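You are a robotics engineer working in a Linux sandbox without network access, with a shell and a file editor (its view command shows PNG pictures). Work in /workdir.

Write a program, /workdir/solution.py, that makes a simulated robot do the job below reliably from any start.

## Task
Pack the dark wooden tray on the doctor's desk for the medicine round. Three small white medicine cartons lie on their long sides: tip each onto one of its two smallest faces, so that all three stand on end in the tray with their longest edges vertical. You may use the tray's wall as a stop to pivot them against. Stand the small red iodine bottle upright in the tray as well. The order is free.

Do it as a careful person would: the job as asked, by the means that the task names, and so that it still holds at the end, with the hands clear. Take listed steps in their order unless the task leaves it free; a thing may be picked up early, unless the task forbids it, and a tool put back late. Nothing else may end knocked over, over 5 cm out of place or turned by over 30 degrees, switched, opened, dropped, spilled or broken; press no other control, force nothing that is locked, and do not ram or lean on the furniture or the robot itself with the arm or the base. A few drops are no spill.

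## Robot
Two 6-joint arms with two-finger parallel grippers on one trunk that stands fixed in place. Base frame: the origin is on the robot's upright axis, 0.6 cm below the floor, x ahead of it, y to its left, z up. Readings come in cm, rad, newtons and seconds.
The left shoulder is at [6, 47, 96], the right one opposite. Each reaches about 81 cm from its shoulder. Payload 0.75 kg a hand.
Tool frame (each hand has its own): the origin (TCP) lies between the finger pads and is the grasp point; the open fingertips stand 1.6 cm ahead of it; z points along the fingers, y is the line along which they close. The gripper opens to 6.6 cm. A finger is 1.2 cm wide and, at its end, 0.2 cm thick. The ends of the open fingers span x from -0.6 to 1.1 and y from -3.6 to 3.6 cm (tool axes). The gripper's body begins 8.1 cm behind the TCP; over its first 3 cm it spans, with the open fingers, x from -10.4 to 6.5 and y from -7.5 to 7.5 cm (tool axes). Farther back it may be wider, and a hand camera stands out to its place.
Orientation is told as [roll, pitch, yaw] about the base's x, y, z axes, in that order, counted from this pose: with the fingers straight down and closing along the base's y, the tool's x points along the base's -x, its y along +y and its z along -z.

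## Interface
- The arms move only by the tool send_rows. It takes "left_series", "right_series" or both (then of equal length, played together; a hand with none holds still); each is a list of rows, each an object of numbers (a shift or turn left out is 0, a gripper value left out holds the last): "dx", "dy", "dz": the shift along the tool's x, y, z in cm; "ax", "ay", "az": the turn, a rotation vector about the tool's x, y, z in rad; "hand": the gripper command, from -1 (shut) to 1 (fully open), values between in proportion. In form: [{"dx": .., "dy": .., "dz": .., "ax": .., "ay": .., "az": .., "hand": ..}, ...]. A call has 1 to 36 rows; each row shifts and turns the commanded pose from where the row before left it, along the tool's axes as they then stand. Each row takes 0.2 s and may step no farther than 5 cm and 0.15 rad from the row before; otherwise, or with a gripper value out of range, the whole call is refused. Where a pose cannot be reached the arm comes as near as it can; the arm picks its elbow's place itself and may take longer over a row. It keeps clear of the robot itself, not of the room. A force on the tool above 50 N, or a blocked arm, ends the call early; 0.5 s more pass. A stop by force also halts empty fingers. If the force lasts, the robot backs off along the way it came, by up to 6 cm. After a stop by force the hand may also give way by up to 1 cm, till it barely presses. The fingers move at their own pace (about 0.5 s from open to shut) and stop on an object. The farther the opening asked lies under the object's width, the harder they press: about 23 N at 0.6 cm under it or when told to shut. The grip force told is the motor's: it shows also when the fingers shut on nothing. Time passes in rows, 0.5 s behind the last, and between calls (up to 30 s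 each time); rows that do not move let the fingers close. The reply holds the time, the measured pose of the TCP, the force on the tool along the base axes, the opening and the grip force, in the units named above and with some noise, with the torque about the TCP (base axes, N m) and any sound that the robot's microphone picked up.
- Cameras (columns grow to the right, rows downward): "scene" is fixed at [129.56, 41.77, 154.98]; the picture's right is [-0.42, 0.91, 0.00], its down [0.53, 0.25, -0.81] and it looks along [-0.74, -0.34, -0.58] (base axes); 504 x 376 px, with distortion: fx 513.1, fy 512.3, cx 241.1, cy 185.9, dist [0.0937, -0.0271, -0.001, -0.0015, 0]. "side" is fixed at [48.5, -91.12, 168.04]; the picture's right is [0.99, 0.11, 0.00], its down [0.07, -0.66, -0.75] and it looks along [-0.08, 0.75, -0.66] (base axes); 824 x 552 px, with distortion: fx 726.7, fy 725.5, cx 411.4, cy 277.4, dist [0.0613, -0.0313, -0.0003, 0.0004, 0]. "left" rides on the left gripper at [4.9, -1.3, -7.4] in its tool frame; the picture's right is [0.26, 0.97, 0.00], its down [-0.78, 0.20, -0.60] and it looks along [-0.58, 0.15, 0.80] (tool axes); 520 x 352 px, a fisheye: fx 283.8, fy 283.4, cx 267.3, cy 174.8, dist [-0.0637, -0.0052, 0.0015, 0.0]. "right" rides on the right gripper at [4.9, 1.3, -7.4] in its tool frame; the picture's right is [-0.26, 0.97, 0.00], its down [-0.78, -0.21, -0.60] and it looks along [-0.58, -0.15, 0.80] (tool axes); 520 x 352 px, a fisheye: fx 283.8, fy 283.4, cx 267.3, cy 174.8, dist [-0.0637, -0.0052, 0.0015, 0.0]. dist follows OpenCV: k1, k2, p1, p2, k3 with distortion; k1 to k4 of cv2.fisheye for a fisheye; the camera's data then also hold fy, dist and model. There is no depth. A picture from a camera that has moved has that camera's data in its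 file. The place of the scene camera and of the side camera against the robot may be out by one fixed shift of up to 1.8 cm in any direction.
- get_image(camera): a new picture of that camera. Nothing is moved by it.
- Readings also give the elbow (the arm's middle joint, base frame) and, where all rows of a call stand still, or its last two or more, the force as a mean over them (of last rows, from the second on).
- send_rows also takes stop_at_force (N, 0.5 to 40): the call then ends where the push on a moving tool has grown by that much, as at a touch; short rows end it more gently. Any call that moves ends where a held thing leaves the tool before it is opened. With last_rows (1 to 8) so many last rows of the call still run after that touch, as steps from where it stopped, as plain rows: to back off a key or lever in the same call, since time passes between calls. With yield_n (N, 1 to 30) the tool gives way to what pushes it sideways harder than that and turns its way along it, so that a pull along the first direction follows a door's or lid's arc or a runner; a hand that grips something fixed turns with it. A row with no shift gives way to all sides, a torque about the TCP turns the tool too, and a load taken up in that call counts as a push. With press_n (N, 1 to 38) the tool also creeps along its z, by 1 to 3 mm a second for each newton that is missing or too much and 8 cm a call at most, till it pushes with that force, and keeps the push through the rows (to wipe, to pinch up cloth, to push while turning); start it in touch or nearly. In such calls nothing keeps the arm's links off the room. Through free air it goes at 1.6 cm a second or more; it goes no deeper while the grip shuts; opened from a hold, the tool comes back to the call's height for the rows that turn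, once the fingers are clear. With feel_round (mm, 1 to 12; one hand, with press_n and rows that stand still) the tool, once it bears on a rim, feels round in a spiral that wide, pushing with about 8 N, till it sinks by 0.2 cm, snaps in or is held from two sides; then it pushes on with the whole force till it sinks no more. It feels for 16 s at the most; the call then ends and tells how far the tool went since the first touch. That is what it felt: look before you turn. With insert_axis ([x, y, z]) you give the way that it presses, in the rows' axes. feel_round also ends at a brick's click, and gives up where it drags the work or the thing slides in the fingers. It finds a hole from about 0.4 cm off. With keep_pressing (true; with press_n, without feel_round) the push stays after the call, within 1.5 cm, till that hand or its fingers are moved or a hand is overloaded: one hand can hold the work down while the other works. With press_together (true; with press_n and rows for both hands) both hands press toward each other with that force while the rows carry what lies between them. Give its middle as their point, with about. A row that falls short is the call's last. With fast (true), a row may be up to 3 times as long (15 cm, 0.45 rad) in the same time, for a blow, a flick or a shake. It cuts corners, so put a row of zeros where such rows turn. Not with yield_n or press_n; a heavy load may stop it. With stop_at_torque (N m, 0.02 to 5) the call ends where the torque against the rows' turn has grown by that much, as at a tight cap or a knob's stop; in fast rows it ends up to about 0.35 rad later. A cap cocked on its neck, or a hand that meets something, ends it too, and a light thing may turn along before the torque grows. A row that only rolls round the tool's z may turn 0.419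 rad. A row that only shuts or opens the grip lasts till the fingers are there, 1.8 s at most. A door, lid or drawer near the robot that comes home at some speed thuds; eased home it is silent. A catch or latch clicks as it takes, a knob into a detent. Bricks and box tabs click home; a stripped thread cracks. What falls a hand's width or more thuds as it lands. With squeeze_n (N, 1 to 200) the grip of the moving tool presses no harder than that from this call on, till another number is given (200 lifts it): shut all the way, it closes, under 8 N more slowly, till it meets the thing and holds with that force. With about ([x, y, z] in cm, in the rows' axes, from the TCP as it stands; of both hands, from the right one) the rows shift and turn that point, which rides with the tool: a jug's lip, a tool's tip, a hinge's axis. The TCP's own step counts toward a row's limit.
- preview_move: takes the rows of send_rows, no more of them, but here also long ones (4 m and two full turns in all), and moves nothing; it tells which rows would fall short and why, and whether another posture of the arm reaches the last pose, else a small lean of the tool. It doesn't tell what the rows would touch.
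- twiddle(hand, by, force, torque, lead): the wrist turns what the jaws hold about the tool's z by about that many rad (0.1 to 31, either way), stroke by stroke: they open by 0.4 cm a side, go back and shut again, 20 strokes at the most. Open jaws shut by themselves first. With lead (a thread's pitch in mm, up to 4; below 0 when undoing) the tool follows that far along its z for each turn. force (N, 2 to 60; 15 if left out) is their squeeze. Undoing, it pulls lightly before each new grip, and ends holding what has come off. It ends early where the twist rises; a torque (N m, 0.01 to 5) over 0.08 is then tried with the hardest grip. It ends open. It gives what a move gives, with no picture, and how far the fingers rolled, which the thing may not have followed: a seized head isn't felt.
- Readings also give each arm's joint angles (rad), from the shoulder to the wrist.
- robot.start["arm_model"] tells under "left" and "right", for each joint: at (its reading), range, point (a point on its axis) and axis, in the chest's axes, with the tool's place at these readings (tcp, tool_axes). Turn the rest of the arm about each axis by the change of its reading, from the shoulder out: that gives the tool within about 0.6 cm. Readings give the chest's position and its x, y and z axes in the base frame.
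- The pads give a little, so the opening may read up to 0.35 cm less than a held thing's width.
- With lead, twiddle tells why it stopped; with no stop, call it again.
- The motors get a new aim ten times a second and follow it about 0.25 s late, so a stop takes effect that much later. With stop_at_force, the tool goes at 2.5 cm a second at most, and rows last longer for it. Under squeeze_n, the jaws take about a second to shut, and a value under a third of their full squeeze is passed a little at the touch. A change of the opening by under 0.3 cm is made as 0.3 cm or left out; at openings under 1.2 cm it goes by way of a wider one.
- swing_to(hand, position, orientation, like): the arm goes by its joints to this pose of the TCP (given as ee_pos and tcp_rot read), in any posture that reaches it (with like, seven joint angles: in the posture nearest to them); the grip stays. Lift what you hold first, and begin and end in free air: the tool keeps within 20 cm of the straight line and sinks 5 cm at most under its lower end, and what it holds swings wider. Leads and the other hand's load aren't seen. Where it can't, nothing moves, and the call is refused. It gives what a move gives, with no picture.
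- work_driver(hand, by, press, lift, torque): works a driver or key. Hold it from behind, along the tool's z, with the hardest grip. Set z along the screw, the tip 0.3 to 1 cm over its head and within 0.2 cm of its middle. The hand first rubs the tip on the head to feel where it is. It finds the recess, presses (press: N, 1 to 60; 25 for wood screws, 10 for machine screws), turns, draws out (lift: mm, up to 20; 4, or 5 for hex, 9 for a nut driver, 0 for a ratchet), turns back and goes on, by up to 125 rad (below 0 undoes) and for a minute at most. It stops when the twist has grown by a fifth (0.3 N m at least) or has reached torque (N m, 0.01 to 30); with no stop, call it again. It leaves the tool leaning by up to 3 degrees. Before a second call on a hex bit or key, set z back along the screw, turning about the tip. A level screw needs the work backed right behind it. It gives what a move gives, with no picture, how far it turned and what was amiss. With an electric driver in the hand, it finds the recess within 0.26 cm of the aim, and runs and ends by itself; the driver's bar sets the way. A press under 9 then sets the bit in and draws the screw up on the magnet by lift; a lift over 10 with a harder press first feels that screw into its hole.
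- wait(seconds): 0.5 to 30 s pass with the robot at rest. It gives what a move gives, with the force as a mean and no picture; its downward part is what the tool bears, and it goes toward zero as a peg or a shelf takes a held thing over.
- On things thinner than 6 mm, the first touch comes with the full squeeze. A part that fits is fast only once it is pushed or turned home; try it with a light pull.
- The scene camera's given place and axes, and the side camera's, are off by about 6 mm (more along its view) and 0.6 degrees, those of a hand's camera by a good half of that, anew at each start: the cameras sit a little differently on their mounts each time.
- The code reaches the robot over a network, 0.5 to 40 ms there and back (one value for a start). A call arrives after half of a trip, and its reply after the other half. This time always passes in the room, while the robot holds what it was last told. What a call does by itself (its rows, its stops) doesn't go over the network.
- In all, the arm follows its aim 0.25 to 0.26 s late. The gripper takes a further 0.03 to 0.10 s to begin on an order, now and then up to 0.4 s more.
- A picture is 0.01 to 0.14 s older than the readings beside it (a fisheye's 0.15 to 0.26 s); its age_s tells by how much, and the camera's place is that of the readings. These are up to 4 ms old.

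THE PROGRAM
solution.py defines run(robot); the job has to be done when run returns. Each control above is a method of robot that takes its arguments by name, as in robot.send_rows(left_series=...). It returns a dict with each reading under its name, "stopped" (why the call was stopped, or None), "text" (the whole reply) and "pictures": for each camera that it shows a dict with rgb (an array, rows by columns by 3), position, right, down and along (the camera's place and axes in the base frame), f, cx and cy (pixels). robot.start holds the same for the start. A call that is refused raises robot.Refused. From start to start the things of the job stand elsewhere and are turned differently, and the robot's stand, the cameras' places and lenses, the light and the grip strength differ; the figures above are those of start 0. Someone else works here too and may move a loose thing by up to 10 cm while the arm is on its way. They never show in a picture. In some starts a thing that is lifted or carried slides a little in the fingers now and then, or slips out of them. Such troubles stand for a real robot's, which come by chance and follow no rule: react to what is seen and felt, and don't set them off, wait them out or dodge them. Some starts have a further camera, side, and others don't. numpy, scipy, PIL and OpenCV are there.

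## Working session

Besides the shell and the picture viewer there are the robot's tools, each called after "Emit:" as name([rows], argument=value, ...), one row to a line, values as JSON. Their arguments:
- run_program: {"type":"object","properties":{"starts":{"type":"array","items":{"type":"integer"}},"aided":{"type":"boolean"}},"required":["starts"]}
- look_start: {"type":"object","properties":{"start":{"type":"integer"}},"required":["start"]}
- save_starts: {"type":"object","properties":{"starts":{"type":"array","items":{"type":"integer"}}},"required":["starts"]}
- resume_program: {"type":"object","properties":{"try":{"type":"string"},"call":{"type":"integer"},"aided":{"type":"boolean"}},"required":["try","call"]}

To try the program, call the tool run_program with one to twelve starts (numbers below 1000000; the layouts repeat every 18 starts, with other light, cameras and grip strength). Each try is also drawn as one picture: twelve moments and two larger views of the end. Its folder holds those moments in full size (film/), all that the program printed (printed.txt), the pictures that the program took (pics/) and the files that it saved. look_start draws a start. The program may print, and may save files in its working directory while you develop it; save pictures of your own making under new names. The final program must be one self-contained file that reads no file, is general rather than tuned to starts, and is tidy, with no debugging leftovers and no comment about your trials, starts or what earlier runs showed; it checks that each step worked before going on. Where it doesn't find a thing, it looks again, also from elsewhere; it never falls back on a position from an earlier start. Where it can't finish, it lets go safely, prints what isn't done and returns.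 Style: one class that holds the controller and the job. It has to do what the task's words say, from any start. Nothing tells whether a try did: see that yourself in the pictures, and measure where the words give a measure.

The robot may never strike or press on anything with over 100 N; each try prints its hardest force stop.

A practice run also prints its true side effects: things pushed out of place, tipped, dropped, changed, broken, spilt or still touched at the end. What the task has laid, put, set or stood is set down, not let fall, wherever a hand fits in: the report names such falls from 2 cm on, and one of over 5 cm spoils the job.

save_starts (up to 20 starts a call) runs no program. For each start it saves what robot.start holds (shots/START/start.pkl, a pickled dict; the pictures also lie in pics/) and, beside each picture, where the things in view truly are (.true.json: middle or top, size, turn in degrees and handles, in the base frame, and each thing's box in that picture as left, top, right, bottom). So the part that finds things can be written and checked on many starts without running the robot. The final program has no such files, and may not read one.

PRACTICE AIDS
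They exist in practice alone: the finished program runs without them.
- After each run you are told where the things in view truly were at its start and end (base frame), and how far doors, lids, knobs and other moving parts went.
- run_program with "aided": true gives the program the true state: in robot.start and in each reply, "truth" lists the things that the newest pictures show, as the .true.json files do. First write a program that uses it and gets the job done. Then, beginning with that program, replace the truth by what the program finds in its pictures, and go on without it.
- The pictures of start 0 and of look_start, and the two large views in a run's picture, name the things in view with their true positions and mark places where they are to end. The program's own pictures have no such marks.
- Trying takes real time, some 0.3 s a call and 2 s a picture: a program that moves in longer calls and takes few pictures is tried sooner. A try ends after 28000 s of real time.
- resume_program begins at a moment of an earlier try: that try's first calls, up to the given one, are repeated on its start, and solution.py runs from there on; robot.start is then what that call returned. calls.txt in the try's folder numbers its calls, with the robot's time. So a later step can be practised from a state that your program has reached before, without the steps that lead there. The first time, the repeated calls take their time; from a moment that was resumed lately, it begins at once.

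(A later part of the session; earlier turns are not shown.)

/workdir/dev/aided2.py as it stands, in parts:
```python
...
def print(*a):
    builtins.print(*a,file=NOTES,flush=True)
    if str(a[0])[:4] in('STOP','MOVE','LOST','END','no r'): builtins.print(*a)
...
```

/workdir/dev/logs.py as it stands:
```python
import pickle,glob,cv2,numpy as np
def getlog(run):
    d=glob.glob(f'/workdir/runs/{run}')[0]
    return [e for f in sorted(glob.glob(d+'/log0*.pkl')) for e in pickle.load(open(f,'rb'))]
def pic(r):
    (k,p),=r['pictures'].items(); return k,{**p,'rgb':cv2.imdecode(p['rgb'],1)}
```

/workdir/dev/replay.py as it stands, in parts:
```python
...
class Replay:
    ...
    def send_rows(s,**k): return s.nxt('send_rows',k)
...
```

Emit:
run_program(starts=[99,104,82,83,84,85,87,88,89,90,91,92])

```text
start 99: the program ran to its end; ended at 389 s after 229 calls; force stops 0; side effects: none; picture: runs/022_start99/film.png
truly, at the start (base frame, cm): medicine box middle [33.9, -17.7, 76.3], turned -66.0 degrees; wooden tray middle [50.7, -0.2, 77.0], turned -87.0 degrees; medicine box middle [30.1, -8.5, 76.3], turned -130.0 degrees; medicine box middle [30.4, 2.9, 76.3], turned 114.0 degrees; iodine bottle middle [25.4, 19.5, 78.0], turned -137.0 degrees; wooden tray top [50.7, -0.2, 75.1], turned -87.0 degrees; mouse mat middle [51.9, 0.5, 73.9], turned -157.0 degrees
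truly, at the end (base frame, cm): medicine box middle [45.6, 3.3, 79.0], turned -26.0 degrees; wooden tray middle [50.7, -0.2, 77.0], turned -87.0 degrees; medicine box middle [46.2, -7.3, 79.0], turned -26.0 degrees; medicine box middle [56.3, -3.3, 79.0], turned -26.0 degrees; iodine bottle middle [56.1, 6.8, 79.3], turned 3.0 degrees; wooden tray top [50.7, -0.2, 75.1], turned -87.0 degrees
truly, parts that move: desk upper drawer slides from 0 (shut) to 330 (open) mm: 0 at the start, 0 to 0 on the way, 0 at the end; keyboard nine key slides from 0 (shut) to 2 (open) mm: -0 at the start, -0 to -0 on the way, -0 at the end; keyboard six key slides from 0 (shut) to 2 (open) mm: -0 at the start, -0 to -0 on the way, -0 at the end; keyboard three key slides from 0 (shut) to 2 (open) mm: -0 at the start, -0 to -0 on the way, -0 at the end; keyboard eight key slides from 0 (shut) to 2 (open) mm: -0 at the start, -0 to -0 on the way, -0 at the end; keyboard five key slides from 0 (shut) to 2 (open) mm: -0 at the start, -0 to -0 on the way, -0 at the end; keyboard two key slides from 0 (shut) to 2 (open) mm: -0 at the start, -0 to -0 on the way, -0 at the end; keyboard seven key slides from 0 (shut) to 2 (open) mm: -0 at the start, -0 to -0 on the way, -0 at the end
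All three cartons and the bottle stand in the tray.

start 104: the program ran to its end; ended at 386 s after 234 calls; force stops 0; side effects: none; picture: runs/022_start104/film.png
truly, at the start (base frame, cm): medicine box middle [30.0, -16.2, 76.2], turned 95.0 degrees; wooden tray middle [52.3, -4.1, 76.9], turned -96.0 degrees; medicine box middle [30.3, -3.2, 76.2], turned 21.0 degrees; medicine box middle [34.2, 7.4, 76.2], turned -84.0 degrees; iodine bottle middle [30.7, 17.7, 78.0], turned -9.0 degrees; wooden tray top [52.3, -4.1, 75.1], turned -96.0 degrees; mouse mat middle [53.6, -3.6, 73.9], turned -166.0 degrees
truly, at the end (base frame, cm): medicine box middle [54.7, -0.6, 78.9], turned -20.0 degrees; wooden tray middle [52.3, -4.1, 76.9], turned -96.0 degrees; medicine box middle [46.9, -6.6, 78.9], turned 160.0 degrees; medicine box middle [56.7, -11.4, 78.9], turned 160.0 degrees; iodine bottle middle [48.3, 3.3, 79.3], turned -41.0 degrees; wooden tray top [52.3, -4.1, 75.1], turned -96.0 degrees
truly, parts that move: desk upper drawer slides from 0 (shut) to 330 (open) mm: 0 at the start, 0 to 0 on the way, 0 at the end; keyboard nine key slides from 0 (shut) to 2 (open) mm: -0 at the start, -0 to -0 on the way, -0 at the end; keyboard six key slides from 0 (shut) to 2 (open) mm: -0 at the start, -0 to -0 on the way, -0 at the end; keyboard three key slides from 0 (shut) to 2 (open) mm: -0 at the start, -0 to -0 on the way, -0 at the end; keyboard eight key slides from 0 (shut) to 2 (open) mm: -0 at the start, -0 to -0 on the way, -0 at the end; keyboard five key slides from 0 (shut) to 2 (open) mm: -0 at the start, -0 to -0 on the way, -0 at the end; keyboard two key slides from 0 (shut) to 2 (open) mm: -0 at the start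, -0 to -0 on the way, -0 at the end; keyboard seven key slides from 0 (shut) to 2 (open) mm: -0 at the start, -0 to -0 on the way, -0 at the end
All three cartons and the bottle stand in the tray.

start 82: the program ran to its end; ended at 432 s after 254 calls; force stops 0; side effects: none; picture: runs/022_start82/film.png
truly, at the start (base frame, cm): medicine box middle [33.0, -13.5, 76.6], turned 171.0 degrees; wooden tray middle [56.9, -0.9, 77.2], turned -95.0 degrees; medicine box middle [33.4, -4.0, 76.6], turned -93.0 degrees; medicine box middle [38.6, 10.5, 76.6], turned 173.0 degrees; iodine bottle middle [34.2, 23.2, 78.3], turned 88.0 degrees; wooden tray top [56.9, -0.9, 75.4], turned -95.0 degrees; mouse mat middle [58.3, -0.4, 74.2], turned -165.0 degrees
truly, at the end (base frame, cm): medicine box middle [62.6, -1.2, 79.2], turned -20.0 degrees; wooden tray middle [56.9, -0.9, 77.2], turned -95.0 degrees; medicine box middle [55.0, -7.8, 79.2], turned 160.0 degrees; medicine box middle [52.2, -0.6, 79.2], turned 160.0 degrees; iodine bottle middle [56.7, 5.7, 79.6], turned 66.0 degrees; wooden tray top [56.9, -0.9, 75.4], turned -95.0 degrees
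truly, parts that move: desk upper drawer slides from 0 (shut) to 330 (open) mm: 0 at the start, 0 to 0 on the way, 0 at the end; keyboard nine key slides from 0 (shut) to 2 (open) mm: -0 at the start, -0 to -0 on the way, -0 at the end; keyboard six key slides from 0 (shut) to 2 (open) mm: -0 at the start, -0 to -0 on the way, -0 at the end; keyboard eight key slides from 0 (shut) to 2 (open) mm: -0 at the start, -0 to -0 on the way, -0 at the end; keyboard five key slides from 0 (shut) to 2 (open) mm: -0 at the start, -0 to -0 on the way, -0 at the end; keyboard seven key slides from 0 (shut) to 2 (open) mm: -0 at the start, -0 to -0 on the way, -0 at the end; keyboard three key slides from 0 (shut) to 2 (open) mm: -0 at the start, -0 to -0 on the way, -0 at the end; keyboard four key slides from 0 (shut) to 2 (open) mm: -0 at the start, -0 to -0 on the way, -0 at the end
All three cartons and the bottle stand in the tray.

start 83: the program ran to its end; ended at 387 s after 232 calls; force stops 0; side effects: none; picture: runs/022_start83/film.png
truly, at the start (base frame, cm): medicine box middle [28.2, -18.5, 76.6], turned 16.0 degrees; wooden tray middle [51.7, -5.4, 77.3], turned -94.0 degrees; medicine box middle [33.6, -6.1, 76.6], turned 74.0 degrees; medicine box middle [27.9, 0.8, 76.6], turned 96.0 degrees; iodine bottle middle [36.7, 18.4, 78.3], turned -70.0 degrees; wooden tray top [51.7, -5.4, 75.4], turned -94.0 degrees; mouse mat middle [53.1, -4.9, 74.2], turned -164.0 degrees; keyboard three key middle [68.1, 7.8, 75.7], slid to -0.0 (shut 0.0, open 0.2); keyboard six key middle [67.9, 5.7, 75.8], slid to -0.0 (shut 0.0, open 0.2); keyboard nine key middle [67.7, 3.6, 75.9], slid to -0.0 (shut 0.0, open 0.2); keyboard two key middle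 [70.2, 7.6, 75.7], slid to -0.0 (shut 0.0, open 0.2); keyboard five key middle [70.0, 5.5, 75.8], slid to -0.0 (shut 0.0, open 0.2); pen middle [70.8, 15.4, 74.6], turned 176.0 degrees; keyboard eight key middle [69.8, 3.4, 75.9], slid to -0.0 (shut 0.0, open 0.2); desk upper drawer middle [43.4, 4.2, 59.4], slid to 0.0 (shut 0.0, open 33.0); keyboard zero key middle [72.5, 9.5, 75.6], slid to -0.0 (shut 0.0, open 0.2)
truly, at the end (base frame, cm): medicine box middle [54.0, -2.3, 79.3], turned 164.0 degrees; wooden tray middle [51.7, -5.4, 77.3], turned -94.0 degrees; medicine box middle [56.8, -12.8, 79.3], turned -16.0 degrees; medicine box middle [46.7, -8.2, 79.3], turned -16.0 degrees; iodine bottle middle [47.5, 1.6, 79.6], turned -50.0 degrees
truly, parts that move: keyboard three key slides from 0 (shut) to 2 (open) mm: -0 at the start, -0 to -0 on the way, -0 at the end; keyboard six key slides from 0 (shut) to 2 (open) mm: -0 at the start, -0 to -0 on the way, -0 at the end; keyboard nine key slides from 0 (shut) to 2 (open) mm: -0 at the start, -0 to -0 on the way, -0 at the end; keyboard two key slides from 0 (shut) to 2 (open) mm: -0 at the start, -0 to -0 on the way, -0 at the end; keyboard five key slides from 0 (shut) to 2 (open) mm: -0 at the start, -0 to -0 on the way, -0 at the end; keyboard eight key slides from 0 (shut) to 2 (open) mm: -0 at the start, -0 to -0 on the way, -0 at the end; desk upper drawer slides from 0 (shut) to 330 (open) mm: 0 at the start, 0 to 0 on the way, 0 at the end; keyboard zero key slides from 0 (shut) to 2 (open) mm: -0 at the start, -0 to -0 on the way, -0 at the end
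All three cartons and the bottle stand in the tray.

start 84: the program ran to its end; ended at 447 s after 258 calls; force stops 0; side effects: sample box broken; sample box broken; sample box broken; picture: runs/022_start84/film.png
truly, at the start (base frame, cm): medicine box middle [32.4, -12.3, 77.2], turned 64.0 degrees; wooden tray middle [49.8, -2.0, 77.9], turned -91.0 degrees; medicine box middle [27.9, -1.4, 77.2], turned -162.0 degrees; medicine box middle [28.2, 7.1, 77.2], turned 108.0 degrees; iodine bottle middle [29.6, 18.1, 79.0], turned -51.0 degrees; wooden tray top [49.8, -2.0, 76.0], turned -91.0 degrees; mouse mat middle [51.1, -1.4, 74.9], turned -161.0 degrees; keyboard three key middle [65.4, 12.1, 76.4], slid to -0.0 (shut 0.0, open 0.2); keyboard six key middle [65.3, 10.0, 76.5], slid to -0.0 (shut 0.0, open 0.2); keyboard nine key middle [65.2, 7.9, 76.6], slid to -0.0 (shut 0.0, open 0.2); keyboard two key middle [67.5, 12.0, 76.4], slid to -0.0 (shut 0.0, open 0.2); keyboard five key middle [67.4, 9.9, 76.5], slid to -0.0 (shut 0.0, open 0.2); keyboard eight key middle [67.3, 7.8, 76.6], slid to -0.0 (shut 0.0, open 0.2); pen middle [67.6, 19.9, 75.2], turned 179.0 degrees; keyboard zero key middle [69.6, 14.0, 76.3], slid to -0.0 (shut 0.0, open 0.2); keyboard one key middle [69.6, 11.9, 76.4], slid to -0.0 (shut 0.0, open 0.2)
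truly, at the end (base frame, cm): medicine box middle [44.9, -5.1, 79.9], turned 159.0 degrees; wooden tray middle [49.8, -2.0, 77.9], turned -91.0 degrees; medicine box middle [55.8, 4.7, 79.9], turned -21.0 degrees; medicine box middle [55.5, -5.4, 79.9], turned -21.0 degrees; iodine bottle middle [45.1, 4.9, 80.3], turned 2.0 degrees; wooden tray top [49.8, -2.0, 76.0], turned -91.0 degrees
truly, parts that move: keyboard three key slides from 0 (shut) to 2 (open) mm: -0 at the start, -0 to -0 on the way, -0 at the end; keyboard six key slides from 0 (shut) to 2 (open) mm: -0 at the start, -0 to -0 on the way, -0 at the end; keyboard nine key slides from 0 (shut) to 2 (open) mm: -0 at the start, -0 to -0 on the way, -0 at the end; keyboard two key slides from 0 (shut) to 2 (open) mm: -0 at the start, -0 to -0 on the way, -0 at the end; keyboard five key slides from 0 (shut) to 2 (open) mm: -0 at the start, -0 to -0 on the way, -0 at the end; keyboard eight key slides from 0 (shut) to 2 (open) mm: -0 at the start, -0 to -0 on the way, -0 at the end; keyboard zero key slides from 0 (shut) to 2 (open) mm: -0 at the start, -0 to -0 on the way, -0 at the end; keyboard one key slides from 0 (shut) to 2 (open) mm: -0 at the start, -0 to -0 on the way, -0 at the end
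All three cartons and the bottle stand in the tray.

start 85: the program ran to its end; ended at 388 s after 232 calls; force stops 0; side effects: none; picture: runs/022_start85/film.png
truly, at the start (base frame, cm): medicine box middle [37.4, -21.5, 77.2], turned -163.0 degrees; wooden tray middle [58.7, -1.2, 77.8], turned -94.0 degrees; medicine box middle [34.6, -1.1, 77.2], turned 86.0 degrees; medicine box middle [38.4, 7.6, 77.2], turned 160.0 degrees; iodine bottle middle [51.0, 20.2, 78.9], turned -102.0 degrees; wooden tray top [58.7, -1.2, 76.0], turned -94.0 degrees; mouse mat middle [60.0, -0.7, 74.8], turned -164.0 degrees
truly, at the end (base frame, cm): medicine box middle [64.2, -1.2, 79.8], turned -16.0 degrees; wooden tray middle [58.7, -1.2, 77.8], turned -94.0 degrees; medicine box middle [57.2, -7.8, 79.8], turned -16.0 degrees; medicine box middle [53.9, -1.2, 79.8], turned 164.0 degrees; iodine bottle middle [58.0, 5.5, 80.2], turned -30.0 degrees; wooden tray top [58.7, -1.2, 76.0], turned -94.0 degrees
truly, parts that move: desk upper drawer slides from 0 (shut) to 330 (open) mm: 0 at the start, 0 to 0 on the way, 0 at the end; keyboard nine key slides from 0 (shut) to 2 (open) mm: -0 at the start, -0 to -0 on the way, -0 at the end; keyboard six key slides from 0 (shut) to 2 (open) mm: -0 at the start, -0 to -0 on the way, -0 at the end; keyboard eight key slides from 0 (shut) to 2 (open) mm: -0 at the start, -0 to -0 on the way, -0 at the end; keyboard five key slides from 0 (shut) to 2 (open) mm: -0 at the start, -0 to -0 on the way, -0 at the end; keyboard three key slides from 0 (shut) to 2 (open) mm: -0 at the start, -0 to -0 on the way, -0 at the end; keyboard seven key slides from 0 (shut) to 2 (open) mm: -0 at the start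, -0 to -0 on the way, -0 at the end; keyboard two key slides from 0 (shut) to 2 (open) mm: -0 at the start, -0 to -0 on the way, -0 at the end
All three cartons and the bottle stand in the tray.

start 87: the program ran to its end; ended at 644 s after 392 calls; force stops 0; side effects: none; picture: runs/022_start87/film.png
truly, at the start (base frame, cm): medicine box middle [37.3, -20.9, 76.2], turned -137.0 degrees; wooden tray middle [56.0, -3.7, 76.8], turned -93.0 degrees; medicine box middle [38.6, -10.2, 76.2], turned -96.0 degrees; medicine box middle [34.5, -1.2, 76.2], turned -1.0 degrees; iodine bottle middle [39.0, 12.7, 77.9], turned 103.0 degrees; wooden tray top [56.0, -3.7, 75.0], turned -93.0 degrees; mouse mat middle [57.4, -3.2, 73.8], turned -163.0 degrees
truly, at the end (base frame, cm): medicine box middle [61.5, -7.1, 78.8], turned -23.0 degrees; wooden tray middle [56.0, -3.7, 76.8], turned -93.0 degrees; medicine box middle [58.5, 3.6, 78.8], turned -23.0 degrees; medicine box middle [51.3, -6.5, 78.8], turned -23.0 degrees; iodine bottle middle [51.2, 3.6, 79.2], turned 75.0 degrees; wooden tray top [56.0, -3.7, 75.0], turned -93.0 degrees
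truly, parts that move: desk upper drawer slides from 0 (shut) to 330 (open) mm: 0 at the start, 0 to 0 on the way, 0 at the end; keyboard nine key slides from 0 (shut) to 2 (open) mm: -0 at the start, -0 to -0 on the way, -0 at the end; keyboard six key slides from 0 (shut) to 2 (open) mm: -0 at the start, -0 to -0 on the way, -0 at the end; keyboard eight key slides from 0 (shut) to 2 (open) mm: -0 at the start, -0 to -0 on the way, -0 at the end; keyboard three key slides from 0 (shut) to 2 (open) mm: -0 at the start, -0 to -0 on the way, -0 at the end; keyboard five key slides from 0 (shut) to 2 (open) mm: -0 at the start, -0 to -0 on the way, -0 at the end; keyboard seven key slides from 0 (shut) to 2 (open) mm: -0 at the start, -0 to -0 on the way, -0 at the end; keyboard two key slides from 0 (shut) to 2 (open) mm: -0 at the start, -0 to -0 on the way, -0 at the end
All three cartons and the bottle stand in the tray.

start 88: the program ran to its end; ended at 387 s after 227 calls; force stops 0; side effects: none; picture: runs/022_start88/film.png
truly, at the start (base frame, cm): medicine box middle [31.0, -6.0, 76.5], turned -11.0 degrees; wooden tray middle [51.3, 2.2, 77.1], turned -84.0 degrees; medicine box middle [29.7, 1.6, 76.5], turned -177.0 degrees; medicine box middle [31.1, 9.1, 76.5], turned -79.0 degrees; iodine bottle middle [36.0, 23.5, 78.2], turned -94.0 degrees; wooden tray top [51.3, 2.2, 75.3], turned -84.0 degrees; mouse mat middle [52.5, 3.0, 74.1], turned -154.0 degrees; keyboard three key middle [65.2, 18.0, 75.6], slid to -0.0 (shut 0.0, open 0.2); keyboard six key middle [65.4, 15.9, 75.7], slid to -0.0 (shut 0.0, open 0.2); keyboard nine key middle [65.5, 13.8, 75.8], slid to -0.0 (shut 0.0, open 0.2); keyboard two key middle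 [67.3, 18.1, 75.6], slid to -0.0 (shut 0.0, open 0.2); pen middle [66.6, 25.9, 74.5], turned -174.0 degrees; keyboard five key middle [67.5, 16.0, 75.7], slid to -0.0 (shut 0.0, open 0.2); keyboard eight key middle [67.6, 13.9, 75.8], slid to -0.0 (shut 0.0, open 0.2); keyboard zero key middle [69.3, 20.4, 75.5], slid to -0.0 (shut 0.0, open 0.2); keyboard one key middle [69.4, 18.3, 75.6], slid to -0.0 (shut 0.0, open 0.2)
truly, at the end (base frame, cm): medicine box middle [57.0, -0.6, 79.1], turned 150.0 degrees; wooden tray middle [51.3, 2.2, 77.1], turned -84.0 degrees; medicine box middle [46.0, 4.8, 79.1], turned -30.0 degrees; medicine box middle [47.0, -5.5, 79.1], turned -30.0 degrees; iodine bottle middle [52.3, 12.6, 79.5], turned -89.0 degrees; wooden tray top [51.3, 2.2, 75.3], turned -84.0 degrees
truly, parts that move: keyboard three key slides from 0 (shut) to 2 (open) mm: -0 at the start, -0 to -0 on the way, -0 at the end; keyboard six key slides from 0 (shut) to 2 (open) mm: -0 at the start, -0 to -0 on the way, -0 at the end; keyboard nine key slides from 0 (shut) to 2 (open) mm: -0 at the start, -0 to -0 on the way, -0 at the end; keyboard two key slides from 0 (shut) to 2 (open) mm: -0 at the start, -0 to -0 on the way, -0 at the end; keyboard five key slides from 0 (shut) to 2 (open) mm: -0 at the start, -0 to -0 on the way, -0 at the end; keyboard eight key slides from 0 (shut) to 2 (open) mm: -0 at the start, -0 to -0 on the way, -0 at the end; keyboard zero key slides from 0 (shut) to 2 (open) mm: -0 at the start, -0 to -0 on the way, -0 at the end; keyboard one key slides from 0 (shut) to 2 (open) mm: -0 at the start, -0 to -0 on the way, -0 at the end
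All three cartons and the bottle stand in the tray.

start 89: the program ran to its end; ended at 382 s after 230 calls; force stops 0; side effects: none; picture: runs/022_start89/film.png
truly, at the start (base frame, cm): medicine box middle [37.0, -20.2, 77.2], turned 131.0 degrees; wooden tray middle [56.4, 0.2, 77.9], turned -93.0 degrees; medicine box middle [35.5, -8.2, 77.2], turned 168.0 degrees; medicine box middle [36.1, 7.3, 77.2], turned 109.0 degrees; iodine bottle middle [33.2, 22.6, 79.0], turned 18.0 degrees; wooden tray top [56.4, 0.2, 76.1], turned -93.0 degrees; mouse mat middle [57.8, 0.7, 74.9], turned -163.0 degrees; desk upper drawer middle [47.9, 9.6, 60.0], slid to 0.0 (shut 0.0, open 33.0); keyboard three key middle [72.6, 13.6, 76.4], slid to -0.0 (shut 0.0, open 0.2); keyboard six key middle [72.4, 11.6, 76.5], slid to -0.0 (shut 0.0, open 0.2); keyboard nine key middle [72.2, 9.5, 76.6], slid to -0.0 (shut 0.0, open 0.2); keyboard two key middle [74.7, 13.5, 76.4], slid to -0.0 (shut 0.0, open 0.2); keyboard five key middle [74.5, 11.4, 76.5], slid to -0.0 (shut 0.0, open 0.2); keyboard eight key middle [74.3, 9.3, 76.6], slid to -0.0 (shut 0.0, open 0.2); pen middle [75.2, 21.3, 75.2], turned 177.0 degrees
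truly, at the end (base frame, cm): medicine box middle [61.8, -6.9, 79.9], turned 163.0 degrees; wooden tray middle [56.4, 0.2, 77.9], turned -93.0 degrees; medicine box middle [59.0, 3.9, 79.9], turned -17.0 degrees; medicine box middle [51.3, -2.9, 79.9], turned -17.0 degrees; iodine bottle middle [52.1, 7.3, 80.3], turned -27.0 degrees; wooden tray top [56.4, 0.2, 76.1], turned -93.0 degrees
truly, parts that move: desk upper drawer slides from 0 (shut) to 330 (open) mm: 0 at the start, 0 to 0 on the way, 0 at the end; keyboard three key slides from 0 (shut) to 2 (open) mm: -0 at the start, -0 to -0 on the way, -0 at the end; keyboard six key slides from 0 (shut) to 2 (open) mm: -0 at the start, -0 to -0 on the way, -0 at the end; keyboard nine key slides from 0 (shut) to 2 (open) mm: -0 at the start, -0 to -0 on the way, -0 at the end; keyboard two key slides from 0 (shut) to 2 (open) mm: -0 at the start, -0 to -0 on the way, -0 at the end; keyboard five key slides from 0 (shut) to 2 (open) mm: -0 at the start, -0 to -0 on the way, -0 at the end; keyboard eight key slides from 0 (shut) to 2 (open) mm: -0 at the start, -0 to -0 on the way, -0 at the end; keyboard seven key slides from 0 (shut) to 2 (open) mm: -0 at the start, -0 to -0 on the way, -0 at the end
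All three cartons and the bottle stand in the tray.

start 90: the program ran to its end; ended at 481 s after 284 calls; force stops 0; side effects: sample box broken; sample box broken; sample box broken; picture: runs/022_start90/film.png
truly, at the start (base frame, cm): medicine box middle [41.1, -18.9, 77.1], turned 51.0 degrees; wooden tray middle [59.0, 1.8, 77.8], turned -87.0 degrees; medicine box middle [38.2, -5.0, 77.1], turned 57.0 degrees; medicine box middle [41.1, 5.0, 77.1], turned 63.0 degrees; iodine bottle middle [36.0, 12.6, 78.8], turned -72.0 degrees; wooden tray top [59.0, 1.8, 75.9], turned -87.0 degrees; mouse mat middle [60.3, 2.5, 74.7], turned -157.0 degrees
truly, at the end (base frame, cm): medicine box middle [54.4, -5.1, 79.8], turned 165.0 degrees; wooden tray middle [59.0, 1.8, 77.8], turned -87.0 degrees; medicine box middle [54.1, 1.3, 79.8], turned 165.0 degrees; medicine box middle [64.8, 5.5, 79.8], turned 165.0 degrees; iodine bottle middle [57.4, 8.6, 80.1], turned 3.0 degrees; wooden tray top [59.0, 1.8, 75.9], turned -87.0 degrees
truly, parts that move: desk upper drawer slides from 0 (shut) to 330 (open) mm: 0 at the start, 0 to 0 on the way, 0 at the end; keyboard nine key slides from 0 (shut) to 2 (open) mm: -0 at the start, -0 to -0 on the way, -0 at the end; keyboard six key slides from 0 (shut) to 2 (open) mm: -0 at the start, -0 to -0 on the way, -0 at the end; keyboard three key slides from 0 (shut) to 2 (open) mm: -0 at the start, -0 to -0 on the way, -0 at the end; keyboard eight key slides from 0 (shut) to 2 (open) mm: -0 at the start, -0 to -0 on the way, -0 at the end; keyboard five key slides from 0 (shut) to 2 (open) mm: -0 at the start, -0 to -0 on the way, -0 at the end; keyboard two key slides from 0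 (shut) to 2 (open) mm: -0 at the start, -0 to -0 on the way, -0 at the end; keyboard seven key slides from 0 (shut) to 2 (open) mm: -0 at the start, -0 to -0 on the way, -0 at the end
All three cartons and the bottle stand in the tray.

start 91: the program ran to its end; ended at 537 s after 330 calls; force stops 0; side effects: none; picture: runs/022_start91/film.png
truly, at the start (base frame, cm): medicine box middle [31.1, -12.3, 76.5], turned 124.0 degrees; wooden tray middle [54.8, 2.3, 77.2], turned -91.0 degrees; medicine box middle [32.1, -2.1, 76.5], turned -171.0 degrees; medicine box middle [38.0, 12.7, 76.5], turned 44.0 degrees; iodine bottle middle [50.0, 23.0, 78.3], turned -150.0 degrees; wooden tray top [54.8, 2.3, 75.3], turned -91.0 degrees; mouse mat middle [56.1, 2.9, 74.2], turned -161.0 degrees
truly, at the end (base frame, cm): medicine box middle [53.4, -4.6, 79.2], turned -16.0 degrees; wooden tray middle [55.0, 2.2, 77.2], turned -93.0 degrees; medicine box middle [50.3, 2.0, 79.2], turned -16.0 degrees; medicine box middle [60.9, 5.3, 79.2], turned -16.0 degrees; iodine bottle middle [50.7, 9.0, 79.5], turned -175.0 degrees; wooden tray top [55.0, 2.2, 75.3], turned -93.0 degrees
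truly, parts that move: desk upper drawer slides from 0 (shut) to 330 (open) mm: 0 at the start, 0 to 0 on the way, 0 at the end; keyboard nine key slides from 0 (shut) to 2 (open) mm: -0 at the start, -0 to -0 on the way, -0 at the end; keyboard six key slides from 0 (shut) to 2 (open) mm: -0 at the start, -0 to -0 on the way, -0 at the end; keyboard three key slides from 0 (shut) to 2 (open) mm: -0 at the start, -0 to -0 on the way, -0 at the end; keyboard eight key slides from 0 (shut) to 2 (open) mm: -0 at the start, -0 to -0 on the way, -0 at the end; keyboard five key slides from 0 (shut) to 2 (open) mm: -0 at the start, -0 to -0 on the way, -0 at the end; keyboard two key slides from 0 (shut) to 2 (open) mm: -0 at the start, -0 to -0 on the way, -0 at the end; keyboard seven key slides from 0 (shut) to 2 (open) mm: -0 at the start, -0 to -0 on the way, -0 at the end
A bottle slipped out of the fingers.
All three cartons and the bottle stand in the tray.

start 92: the program ran to its end; ended at 391 s after 235 calls; force stops 0; side effects: none; picture: runs/022_start92/film.png
truly, at the start (base frame, cm): medicine box middle [42.6, -15.6, 76.1], turned -82.0 degrees; wooden tray middle [57.0, 4.8, 76.7], turned -87.0 degrees; medicine box middle [39.2, -2.8, 76.1], turned -133.0 degrees; medicine box middle [32.9, 13.0, 76.1], turned -112.0 degrees; iodine bottle middle [40.0, 21.2, 77.8], turned -93.0 degrees; wooden tray top [57.0, 4.8, 74.9], turned -87.0 degrees; mouse mat middle [58.3, 5.5, 73.7], turned -157.0 degrees
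truly, at the end (base frame, cm): medicine box middle [56.0, -2.2, 78.7], turned 167.0 degrees; wooden tray middle [57.1, 4.8, 76.7], turned -87.0 degrees; medicine box middle [62.4, 8.4, 78.7], turned -13.0 degrees; medicine box middle [52.0, 4.5, 78.7], turned 167.0 degrees; iodine bottle middle [52.1, 11.4, 79.1], turned -152.0 degrees; wooden tray top [57.1, 4.8, 74.9], turned -87.0 degrees
truly, parts that move: desk upper drawer slides from 0 (shut) to 330 (open) mm: 0 at the start, 0 to 0 on the way, 0 at the end; keyboard nine key slides from 0 (shut) to 2 (open) mm: -0 at the start, -0 to -0 on the way, -0 at the end; keyboard eight key slides from 0 (shut) to 2 (open) mm: -0 at the start, -0 to -0 on the way, -0 at the end; keyboard six key slides from 0 (shut) to 2 (open) mm: -0 at the start, -0 to -0 on the way, -0 at the end; keyboard five key slides from 0 (shut) to 2 (open) mm: -0 at the start, -0 to -0 on the way, -0 at the end; keyboard seven key slides from 0 (shut) to 2 (open) mm: -0 at the start, -0 to -0 on the way, -0 at the end; keyboard three key slides from 0 (shut) to 2 (open) mm: -0 at the start, -0 to -0 on the way, -0 at the end; keyboard print key slides from 0 (shut) to 2 (open) mm: -0 at the start, -0 to -0 on the way, -0 at the end
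All three cartons and the bottle stand in the tray.
```

```bash
cd /workdir; ls runs/022_start84 runs/022_start84/film; grep -rl "broken" runs/*/*.txt | head; grep -rl "sample" shots/*/pics/*.json start0/pics/*.json | head -3; head -c 3000 runs/022_start84/calls.txt; echo; grep -n -i "squeeze" runs/022_start84/calls.txt runs/022_start90/calls.txt | cut -c1-250
```

```text
runs/022_start84:
calls.txt
film
film.png
pics
printed.txt
solution.py

runs/022_start84/film:
00_0s.png
01_22s.png
02_74s.png
03_108s.png
04_122s.png
05_158s.png
06_214s.png
07_261s.png
08_299s.png
09_344s.png
10_407s.png
11_447s.png
1 1.0 s send_rows
2 4.5 s send_rows
3 5.4 s send_rows
4 9.0 s send_rows
5 11.3 s send_rows
6 11.3 s get_image
7 14.1 s send_rows
8 14.1 s get_image
9 16.8 s send_rows
10 16.8 s get_image
11 19.2 s send_rows
12 19.2 s get_image
13 21.9 s send_rows
14 22.0 s get_image
15 24.5 s send_rows
16 24.6 s get_image
17 24.6 s get_image
18 24.6 s get_image
19 51.3 s send_rows
20 55.0 s send_rows
21 55.0 s get_image
22 55.1 s get_image
23 55.1 s get_image
24 55.2 s get_image
25 57.6 s send_rows
26 59.0 s send_rows
27 62.5 s send_rows
28 64.0 s send_rows
29 66.4 s send_rows
30 66.4 s get_image
31 69.2 s send_rows
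32 69.2 s get_image
33 71.8 s send_rows
34 71.8 s get_image
35 74.2 s send_rows
36 74.3 s get_image
37 77.0 s send_rows
38 77.0 s get_image
39 79.6 s send_rows
40 79.6 s get_image
41 79.7 s get_image
42 79.7 s get_image
43 102.0 s send_rows
44 107.9 s send_rows
45 108.0 s get_image
46 108.0 s get_image
47 108.0 s get_image
48 108.1 s get_image
49 109.9 s send_rows
50 111.1 s send_rows
51 112.4 s send_rows
52 114.5 s send_rows
53 114.6 s get_image
54 114.6 s get_image
55 114.6 s get_image
56 114.7 s get_image
57 117.1 s send_rows
58 118.2 s send_rows
59 122.0 s send_rows
60 122.0 s get_image
61 124.5 s send_rows
62 125.7 s send_rows
63 125.7 s get_image
64 138.6 s send_rows
65 139.8 s send_rows
66 139.8 s get_image
67 139.8 s get_image
68 139.9 s get_image
69 139.9 s get_image
70 142.7 s send_rows
71 144.0 s send_rows
72 145.5 s send_rows
73 146.9 s send_rows
74 148.0 s send_rows
75 149.1 s send_rows
76 150.3 s send_rows
77 151.4 s send_rows
78 152.7 s send_rows
79 155.5 s send_rows
80 157.8 s send_rows
81 159.2 s send_rows
82 164.1 s send_rows
83 166.5 s send_rows
84 168.8 s send_rows
85 168.8 s get_image
86 171.6 s send_rows
87 171.6 s get_image
88 174.2 s send_rows
89 174.2 s get_image
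90 176.6 s send_rows
91 176.6 s get_image
92 179.3 s send_rows
93 179.4 s get_image
94 181.9 s send_rows
95 181.9 s get_image
96 182.0 s get_image
97 182.0 s get_image
98 203.2 s send_rows
99 208.1 s send_rows
100 208.1 s get_image
101 208.2 s get_image
102 208.2 s get_image
103 208.2 s get_image
104 210.2 s send_rows
105 212.3 s send_rows
106 213.5 s send_rows
107 213.5 s get_image
108 213.5 s get_image
109 213.6 s get_image
110 213.6 s get_image
111 216.0 s send_rows
112 219.9 s send_rows
113 220.0 s get_image
114 222.5 s send_rows
115 223.6 s send_rows
116 223.7 s get_image
117 232.8 s send_rows
118 234.0 s send_rows
119 234.0 s get_image
120 234.0 s get_image
121 234.1 s get_image
122 234.1 s get_image
123 236.7 s send_rows
124 237.8 s send_rows
125 239.3 s send_rows
126 240.5 s send_rows
127 241.6 s send_rows
128 242.7 s send_rows
129 243.9 s send_rows
130 245.0 s send_rows
131 246.1 s send_rows
132 247.5 s send_rows
133 249.0 s send_rows
134 250.5 s send_rows
135 253.1 s send_rows
136 254.4 s send_rows
137 259.5 s send_rows
138 261.0 s send_rows
139 263.4 s send_rows
140 263.5 s get_image
141 266.2 s send_rows
142 266.2 s get_image
143 268.8 s send_rows
144 268.
```

View /workdir/runs/022_start84/film.png

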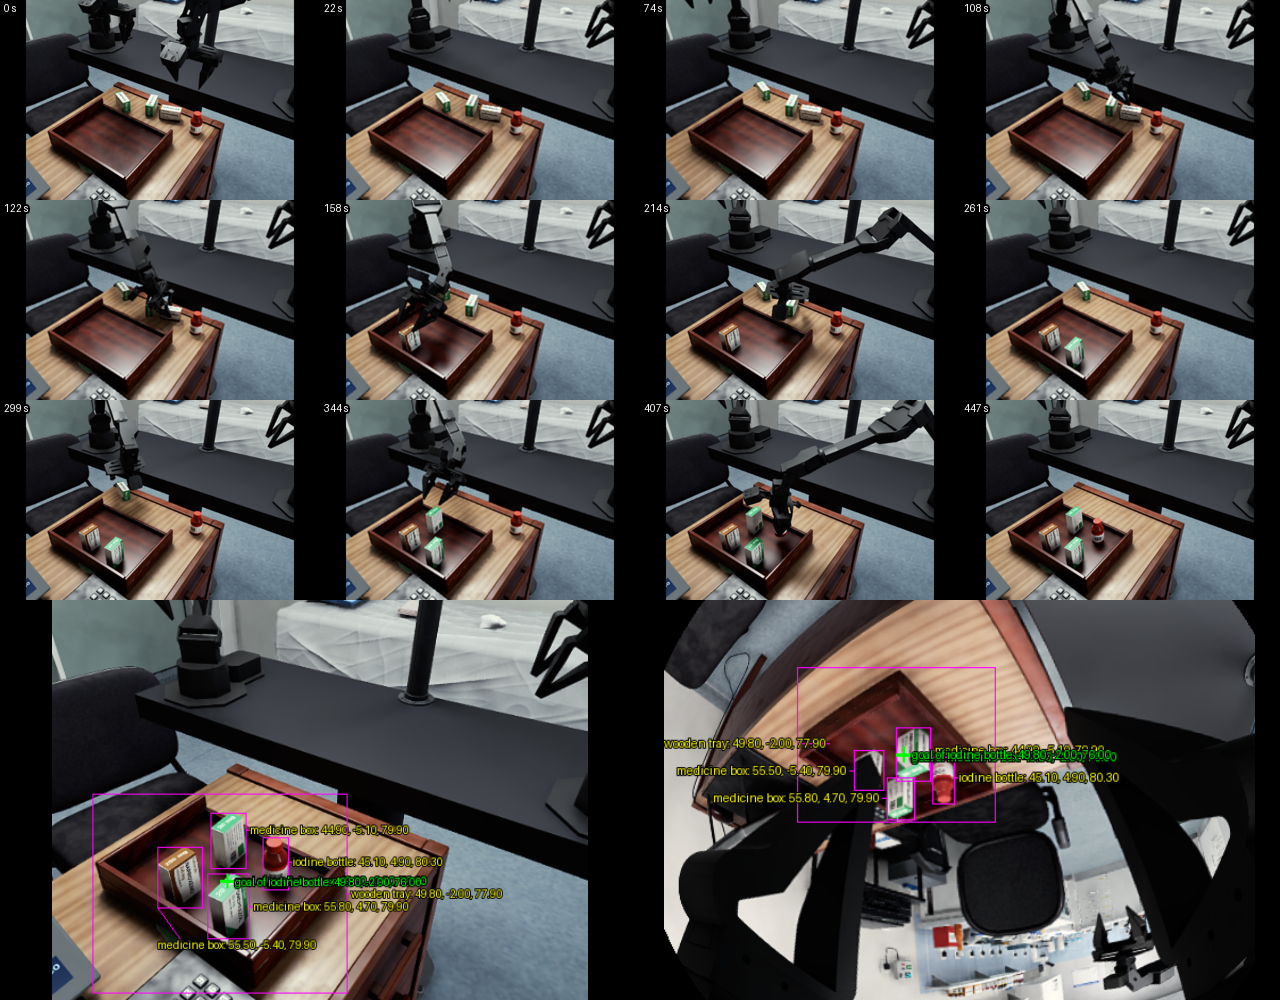

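```bash
cd /workdir; cp dev/clean.py dev/clean_022.py; for d in runs/0*_start*/; do grep -h "^SQUEEZE" $d/solution.py | sed "s|^|${d:5:3} |"; done | uniq -c
cat > dev/sq.py <<'E'
def run(robot):
    s=robot.start
    arm='right' if s['right_ee_pos'][2]<s['left_ee_pos'][2] else 'left'
    def go(rows,**k):
        r=robot.send_rows(**{arm+'_series':rows},**k)
        print(k,r['clock'],r[arm+'_opening'],r[arm+'_gripper_force'],r[arm+'_ft_force'],r['stopped'],[l for l in r['text'].split('\n') if not l.startswith(('left','right','chest','clock'))])
    if SQ:
        go([{'hand':-1}]+[{'dx':0.0}]*3,squeeze_n=SQ)
        go([{'dx':0.0}]*10)
    go([{'hand':1}]+[{'dx':0.0}]*3)
    go([{'dz':-1.0}]*7)
E
(echo "SQ=8.0"; cat dev/sq.py) > solution.py
```

```text
      1 007 SQUEEZE = {"carton": 8.0, "bottle": 14.0}
      2 008 SQUEEZE = {"carton": 8.0, "bottle": 14.0}
      6 009 SQUEEZE = {"carton": 8.0, "bottle": 14.0}
      9 010 SQUEEZE = {"carton": 8.0, "bottle": 14.0}
      6 011 SQUEEZE = {"carton": 8.0, "bottle": 14.0}
      8 012 SQUEEZE = {"carton": 8.0, "bottle": 14.0}
      2 013 SQUEEZE = {"carton": 8.0, "bottle": 14.0}
      6 014 SQUEEZE = {"carton": 8.0, "bottle": 14.0}
      8 015 SQUEEZE = {"carton": 8.0, "bottle": 14.0}
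      6 016 SQUEEZE = {"carton": 8.0, "bottle": 14.0}
      1 017 SQUEEZE = {"carton": 8.0, "bottle": 14.0}
     10 018 SQUEEZE = {"carton": 8.0, "bottle": 14.0}
      6 019 SQUEEZE = {"carton": 8.0, "bottle": 14.0}
      6 020 SQUEEZE = {"carton": 8.0, "bottle": 14.0}
     12 021 SQUEEZE = {"carton": 8.0, "bottle": 14.0}
     12 022 SQUEEZE = {"carton": 8.0, "bottle": 14.0}
```

Emit:
resume_program(try="022_start84", call=58)

```text
start 84: the program ran to its end; ended at 128 s after 4 calls; force stops 0; side effects: sample box broken; picture: runs/023_start84/film.png
truly, at the start (base frame, cm): medicine box middle [32.4, -12.3, 77.2], turned 64.0 degrees; wooden tray middle [49.8, -2.0, 77.9], turned -91.0 degrees; medicine box middle [27.9, -1.4, 77.2], turned -162.0 degrees; medicine box middle [28.2, 7.1, 77.2], turned 108.0 degrees; iodine bottle middle [29.6, 18.1, 79.0], turned -51.0 degrees; wooden tray top [49.8, -2.0, 76.0], turned -91.0 degrees; mouse mat middle [51.1, -1.4, 74.9], turned -161.0 degrees; keyboard three key middle [65.4, 12.1, 76.4], slid to -0.0 (shut 0.0, open 0.2); keyboard six key middle [65.3, 10.0, 76.5], slid to -0.0 (shut 0.0, open 0.2); keyboard nine key middle [65.2, 7.9, 76.6], slid to -0.0 (shut 0.0, open 0.2); keyboard two key middle [67.5, 12.0, 76.4], slid to -0.0 (shut 0.0, open 0.2); keyboard five key middle [67.4, 9.9, 76.5], slid to -0.0 (shut 0.0, open 0.2); keyboard eight key middle [67.3, 7.8, 76.6], slid to -0.0 (shut 0.0, open 0.2); pen middle [67.6, 19.9, 75.2], turned 179.0 degrees; keyboard zero key middle [69.6, 14.0, 76.3], slid to -0.0 (shut 0.0, open 0.2); keyboard one key middle [69.6, 11.9, 76.4], slid to -0.0 (shut 0.0, open 0.2)
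truly, at the end (base frame, cm): medicine box middle [26.2, -17.2, 77.2], turned 62.0 degrees; wooden tray middle [49.8, -2.0, 77.9], turned -91.0 degrees; medicine box middle [27.9, -1.4, 77.2], turned -162.0 degrees; medicine box middle [28.1, 7.2, 77.2], turned 108.0 degrees; iodine bottle middle [29.6, 18.1, 79.0], turned -51.0 degrees; wooden tray top [49.8, -2.0, 76.0], turned -91.0 degrees; mouse mat middle [51.1, -1.4, 74.9], turned -161.0 degrees; desk upper drawer middle [40.9, 7.1, 60.0], slid to 0.0 (shut 0.0, open 33.0); keyboard nine key middle [65.2, 7.9, 76.6], slid to -0.0 (shut 0.0, open 0.2); keyboard six key middle [65.3, 10.0, 76.5], slid to -0.0 (shut 0.0, open 0.2); keyboard three key middle [65.4, 12.1, 76.4], slid to -0.0 (shut 0.0, open 0.2); keyboard eight key middle [67.3, 7.8, 76.6], slid to -0.0 (shut 0.0, open 0.2); keyboard five key middle [67.4, 9.9, 76.5], slid to -0.0 (shut 0.0, open 0.2); keyboard two key middle [67.5, 12.0, 76.4], slid to -0.0 (shut 0.0, open 0.2); keyboard seven key middle [69.4, 7.7, 76.6], slid to -0.0 (shut 0.0, open 0.2); keyboard four key middle [69.5, 9.8, 76.5], slid to -0.0 (shut 0.0, open 0.2)
truly, parts that move: keyboard three key slides from 0 (shut) to 2 (open) mm: -0 at the start, -0 to -0 on the way, -0 at the end; keyboard six key slides from 0 (shut) to 2 (open) mm: -0 at the start, -0 to -0 on the way, -0 at the end; keyboard nine key slides from 0 (shut) to 2 (open) mm: -0 at the start, -0 to -0 on the way, -0 at the end; keyboard two key slides from 0 (shut) to 2 (open) mm: -0 at the start, -0 to -0 on the way, -0 at the end; keyboard five key slides from 0 (shut) to 2 (open) mm: -0 at the start, -0 to -0 on the way, -0 at the end; keyboard eight key slides from 0 (shut) to 2 (open) mm: -0 at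 the start, -0 to -0 on the way, -0 at the end; keyboard zero key slides from 0 (shut) to 2 (open) mm: -0 at the start, -0 to -0 on the way, -0 at the end; keyboard one key slides from 0 (shut) to 2 (open) mm: -0 at the start, -0 to -0 on the way, -0 at the end
{'squeeze_n': 8.0} 122.0 2.56 5.9 [-2.1, -5.6, 7.4] None ['heard: crack']
{} 124.5 2.53 5.3 [-3.0, -6.0, 6.4] None []
{} 126.4 6.59 0.0 [-5.4, -7.1, 0.2] None []
{} 128.4 6.59 0.0 [9.8, 17.2, -8.2] None []
```

```bash
cd /workdir/dev; (echo "SQ=5.0"; cat sq.py) > ../solution.py; python - <<'E'
from logs import *
import os,collections
for d in sorted(glob.glob('../runs/01[4-9]*')+glob.glob('../runs/02[01]*')):
    n=os.path.basename(d)
    try: L=getlog(n)
    except Exception as e: continue
    out=[];h=[]
    for i,(c,k,r) in enumerate(L):
        if r and c=='send_rows':
            a='left' if 'left_series' in k else 'right'
            if 'squeeze_n' in k: out.append(f"{k['squeeze_n']:.0f}:{r[a+'_opening']}/{r[a+'_gripper_force']}")
            h+=[(i,l) for l in r['text'].split('\n') if 'heard' in l]
    print(n,*out,h)
E
```

```text
014_start13 8:2.92/5.9 8:2.92/5.8 8:2.92/5.5 14:3.68/12.6 8:2.95/5.9 []
014_start15 8:2.93/7.2 14:3.67/12.6 8:2.92/6.7 8:2.92/6.8 []
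014_start21 14:3.6/13.8 8:2.94/6.3 8:2.94/7.5 8:2.94/7.0 []
014_start22 8:2.91/6.4 8:2.91/6.8 8:2.91/7.1 14:3.74/11.7 []
014_start25 8:2.91/6.4 8:2.9/6.1 14:3.77/12.3 8:2.91/6.6 []
014_start5 8:2.92/5.9 14:3.74/13.1 8:2.92/5.8 8:2.92/5.9 []
015_start26 14:3.72/12.1 8:2.89/5.6 14:3.76/11.4 8:2.89/5.7 8:2.89/5.5 [(124, 'heard: thud')]
015_start29 8:2.91/8.2 8:2.94/6.2 8:2.94/7.1 14:3.6/11.9 []
015_start3 8:2.94/6.9 8:2.9/6.6 8:2.94/5.0 14:3.86/11.9 []
015_start31 8:2.92/6.4 8:2.92/5.6 8:2.92/5.3 14:3.85/13.0 []
015_start42 8:2.92/7.6 8:2.92/7.7 14:3.8/12.3 8:2.95/6.4 []
015_start43 8:2.92/6.5 14:3.77/14.8 8:2.92/6.6 8:2.92/6.6 []
015_start44 14:3.78/13.8 8:2.91/5.5 8:2.91/5.0 8:2.83/6.2 []
015_start7 8:2.94/6.6 8:2.94/6.7 14:3.78/12.2 8:2.94/7.4 []
016_start15 8:2.92/6.7 8:2.92/6.7 14:3.74/11.9 8:2.92/6.3 8:2.92/6.7 []
016_start26 14:3.76/12.0 8:2.89/5.2 8:2.89/4.9 8:2.89/5.2 []
016_start45 8:2.93/6.5 14:3.74/12.6 8:2.94/6.6 8:2.93/6.8 []
016_start46 14:3.89/12.1 8:2.92/7.5 8:2.92/6.3 8:2.92/6.5 []
016_start47 14:3.89/11.8 8:2.9/6.7 8:2.9/6.7 8:2.9/6.3 []
016_start48 8:2.92/8.1 8:2.96/5.1 8:2.96/6.0 14:3.7/11.3 []
017_start15 []
018_start49 8:2.91/7.4 8:2.91/7.0 8:2.94/7.2 14:3.68/11.8 []
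018_start50 8:2.9/5.4 8:2.89/6.3 8:2.89/5.9 14:4.26/12.0 []
018_start51 8:2.89/7.0 8:2.89/7.4 8:2.89/6.8 14:3.69/11.5 []
018_start52 8:2.92/6.4 14:3.82/11.2 8:2.92/6.9 8:2.92/7.1 []
018_start53 8:2.93/6.3 14:3.81/11.5 8:2.93/6.6 8:2.93/7.4 []
018_start54 8:2.94/6.6 8:2.91/6.0 8:2.94/6.3 14:3.84/12.5 []
018_start55 8:2.93/6.7 8:2.95/5.9 14:3.74/12.4 []
018_start56 8:2.9/6.4 8:2.9/6.0 14:3.86/14.4 8:2.9/6.4 []
018_start57 8:2.92/7.0 14:3.8/12.4 8:2.92/6.5 8:2.92/8.4 []
018_start58 8:2.91/7.6 8:2.91/7.7 8:2.92/6.8 14:3.61/13.1 []
019_start55 8:2.97/5.8 8:2.95/4.9 8:2.95/5.9 8:2.93/7.0 14:3.76/11.8 []
019_start59 8:2.9/8.3 8:2.91/6.4 8:2.91/6.4 14:3.79/12.2 14:3.85/11.3 [(200, 'heard: thud')]
019_start60 8:2.9/6.9 8:2.9/6.3 8:2.9/6.9 14:3.73/12.6 []
019_start61 8:2.91/8.5 8:2.94/7.0 14:3.75/12.5 8:2.91/7.4 []
019_start62 8:2.94/7.7 8:2.96/5.3 8:2.96/6.0 14:3.74/10.8 14:3.71/13.6 []
019_start63 8:2.92/6.3 8:2.92/6.1 8:2.92/6.2 8:2.92/6.7 14:3.8/11.2 14:3.64/12.6 []
020_start64 8:2.94/8.0 8:2.94/7.3 14:3.75/12.4 8:2.94/8.1 []
020_start65 8:2.72/5.4 8:2.77/5.1 8:2.85/5.4 14:3.67/11.8 8:4.86/5.4 8:6.35/1.8 8:4.83/6.6 []
020_start66 8:2.92/6.7 8:2.92/5.8 8:2.92/6.6 14:3.74/14.1 8:2.92/6.6 []
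020_start67 8:2.94/7.8 8:2.94/6.8 8:2.93/7.5 8:2.94/7.6 14:3.71/11.2 []
020_start68 8:2.94/7.4 8:2.94/7.1 8:2.94/7.4 8:2.94/7.3 14:3.78/13.2 []
020_start69 8:2.92/6.8 8:2.92/7.5 8:2.92/6.6 14:3.81/12.1 8:4.92/8.0 []
021_start70 8:2.9/7.5 8:2.9/7.2 8:2.9/7.2 14:3.81/11.9 []
021_start71 8:2.92/5.9 8:2.92/6.2 14:3.8/11.8 8:2.92/6.4 []
021_start72 8:2.89/7.6 8:2.91/6.6 14:3.82/12.2 8:2.91/5.5 []
021_start73 8:2.88/7.6 8:2.88/7.1 14:3.78/14.8 8:2.88/7.0 []
021_start74 8:2.92/6.0 8:2.93/6.1 8:2.93/5.0 14:3.75/12.3 []
021_start75 8:2.92/7.4 14:3.87/13.2 8:2.92/7.4 8:2.95/8.0 []
021_start76 8:2.88/6.6 8:2.88/7.2 8:2.92/6.2 14:3.8/11.8 []
021_start77 8:2.94/7.5 8:2.91/6.1 14:3.69/13.8 8:2.91/5.6 []
021_start78 8:2.92/6.4 8:2.92/6.6 14:3.74/13.7 8:2.92/6.9 []
021_start79 8:2.94/7.3 8:2.94/6.8 14:3.67/13.6 8:2.94/6.8 []
021_start80 8:2.92/6.6 8:2.92/6.9 8:2.92/8.1 14:3.74/12.4 []
021_start81 8:2.94/7.0 14:4.47/12.0 8:2.94/7.8 14:3.72/12.7 8:2.94/7.9 []
```

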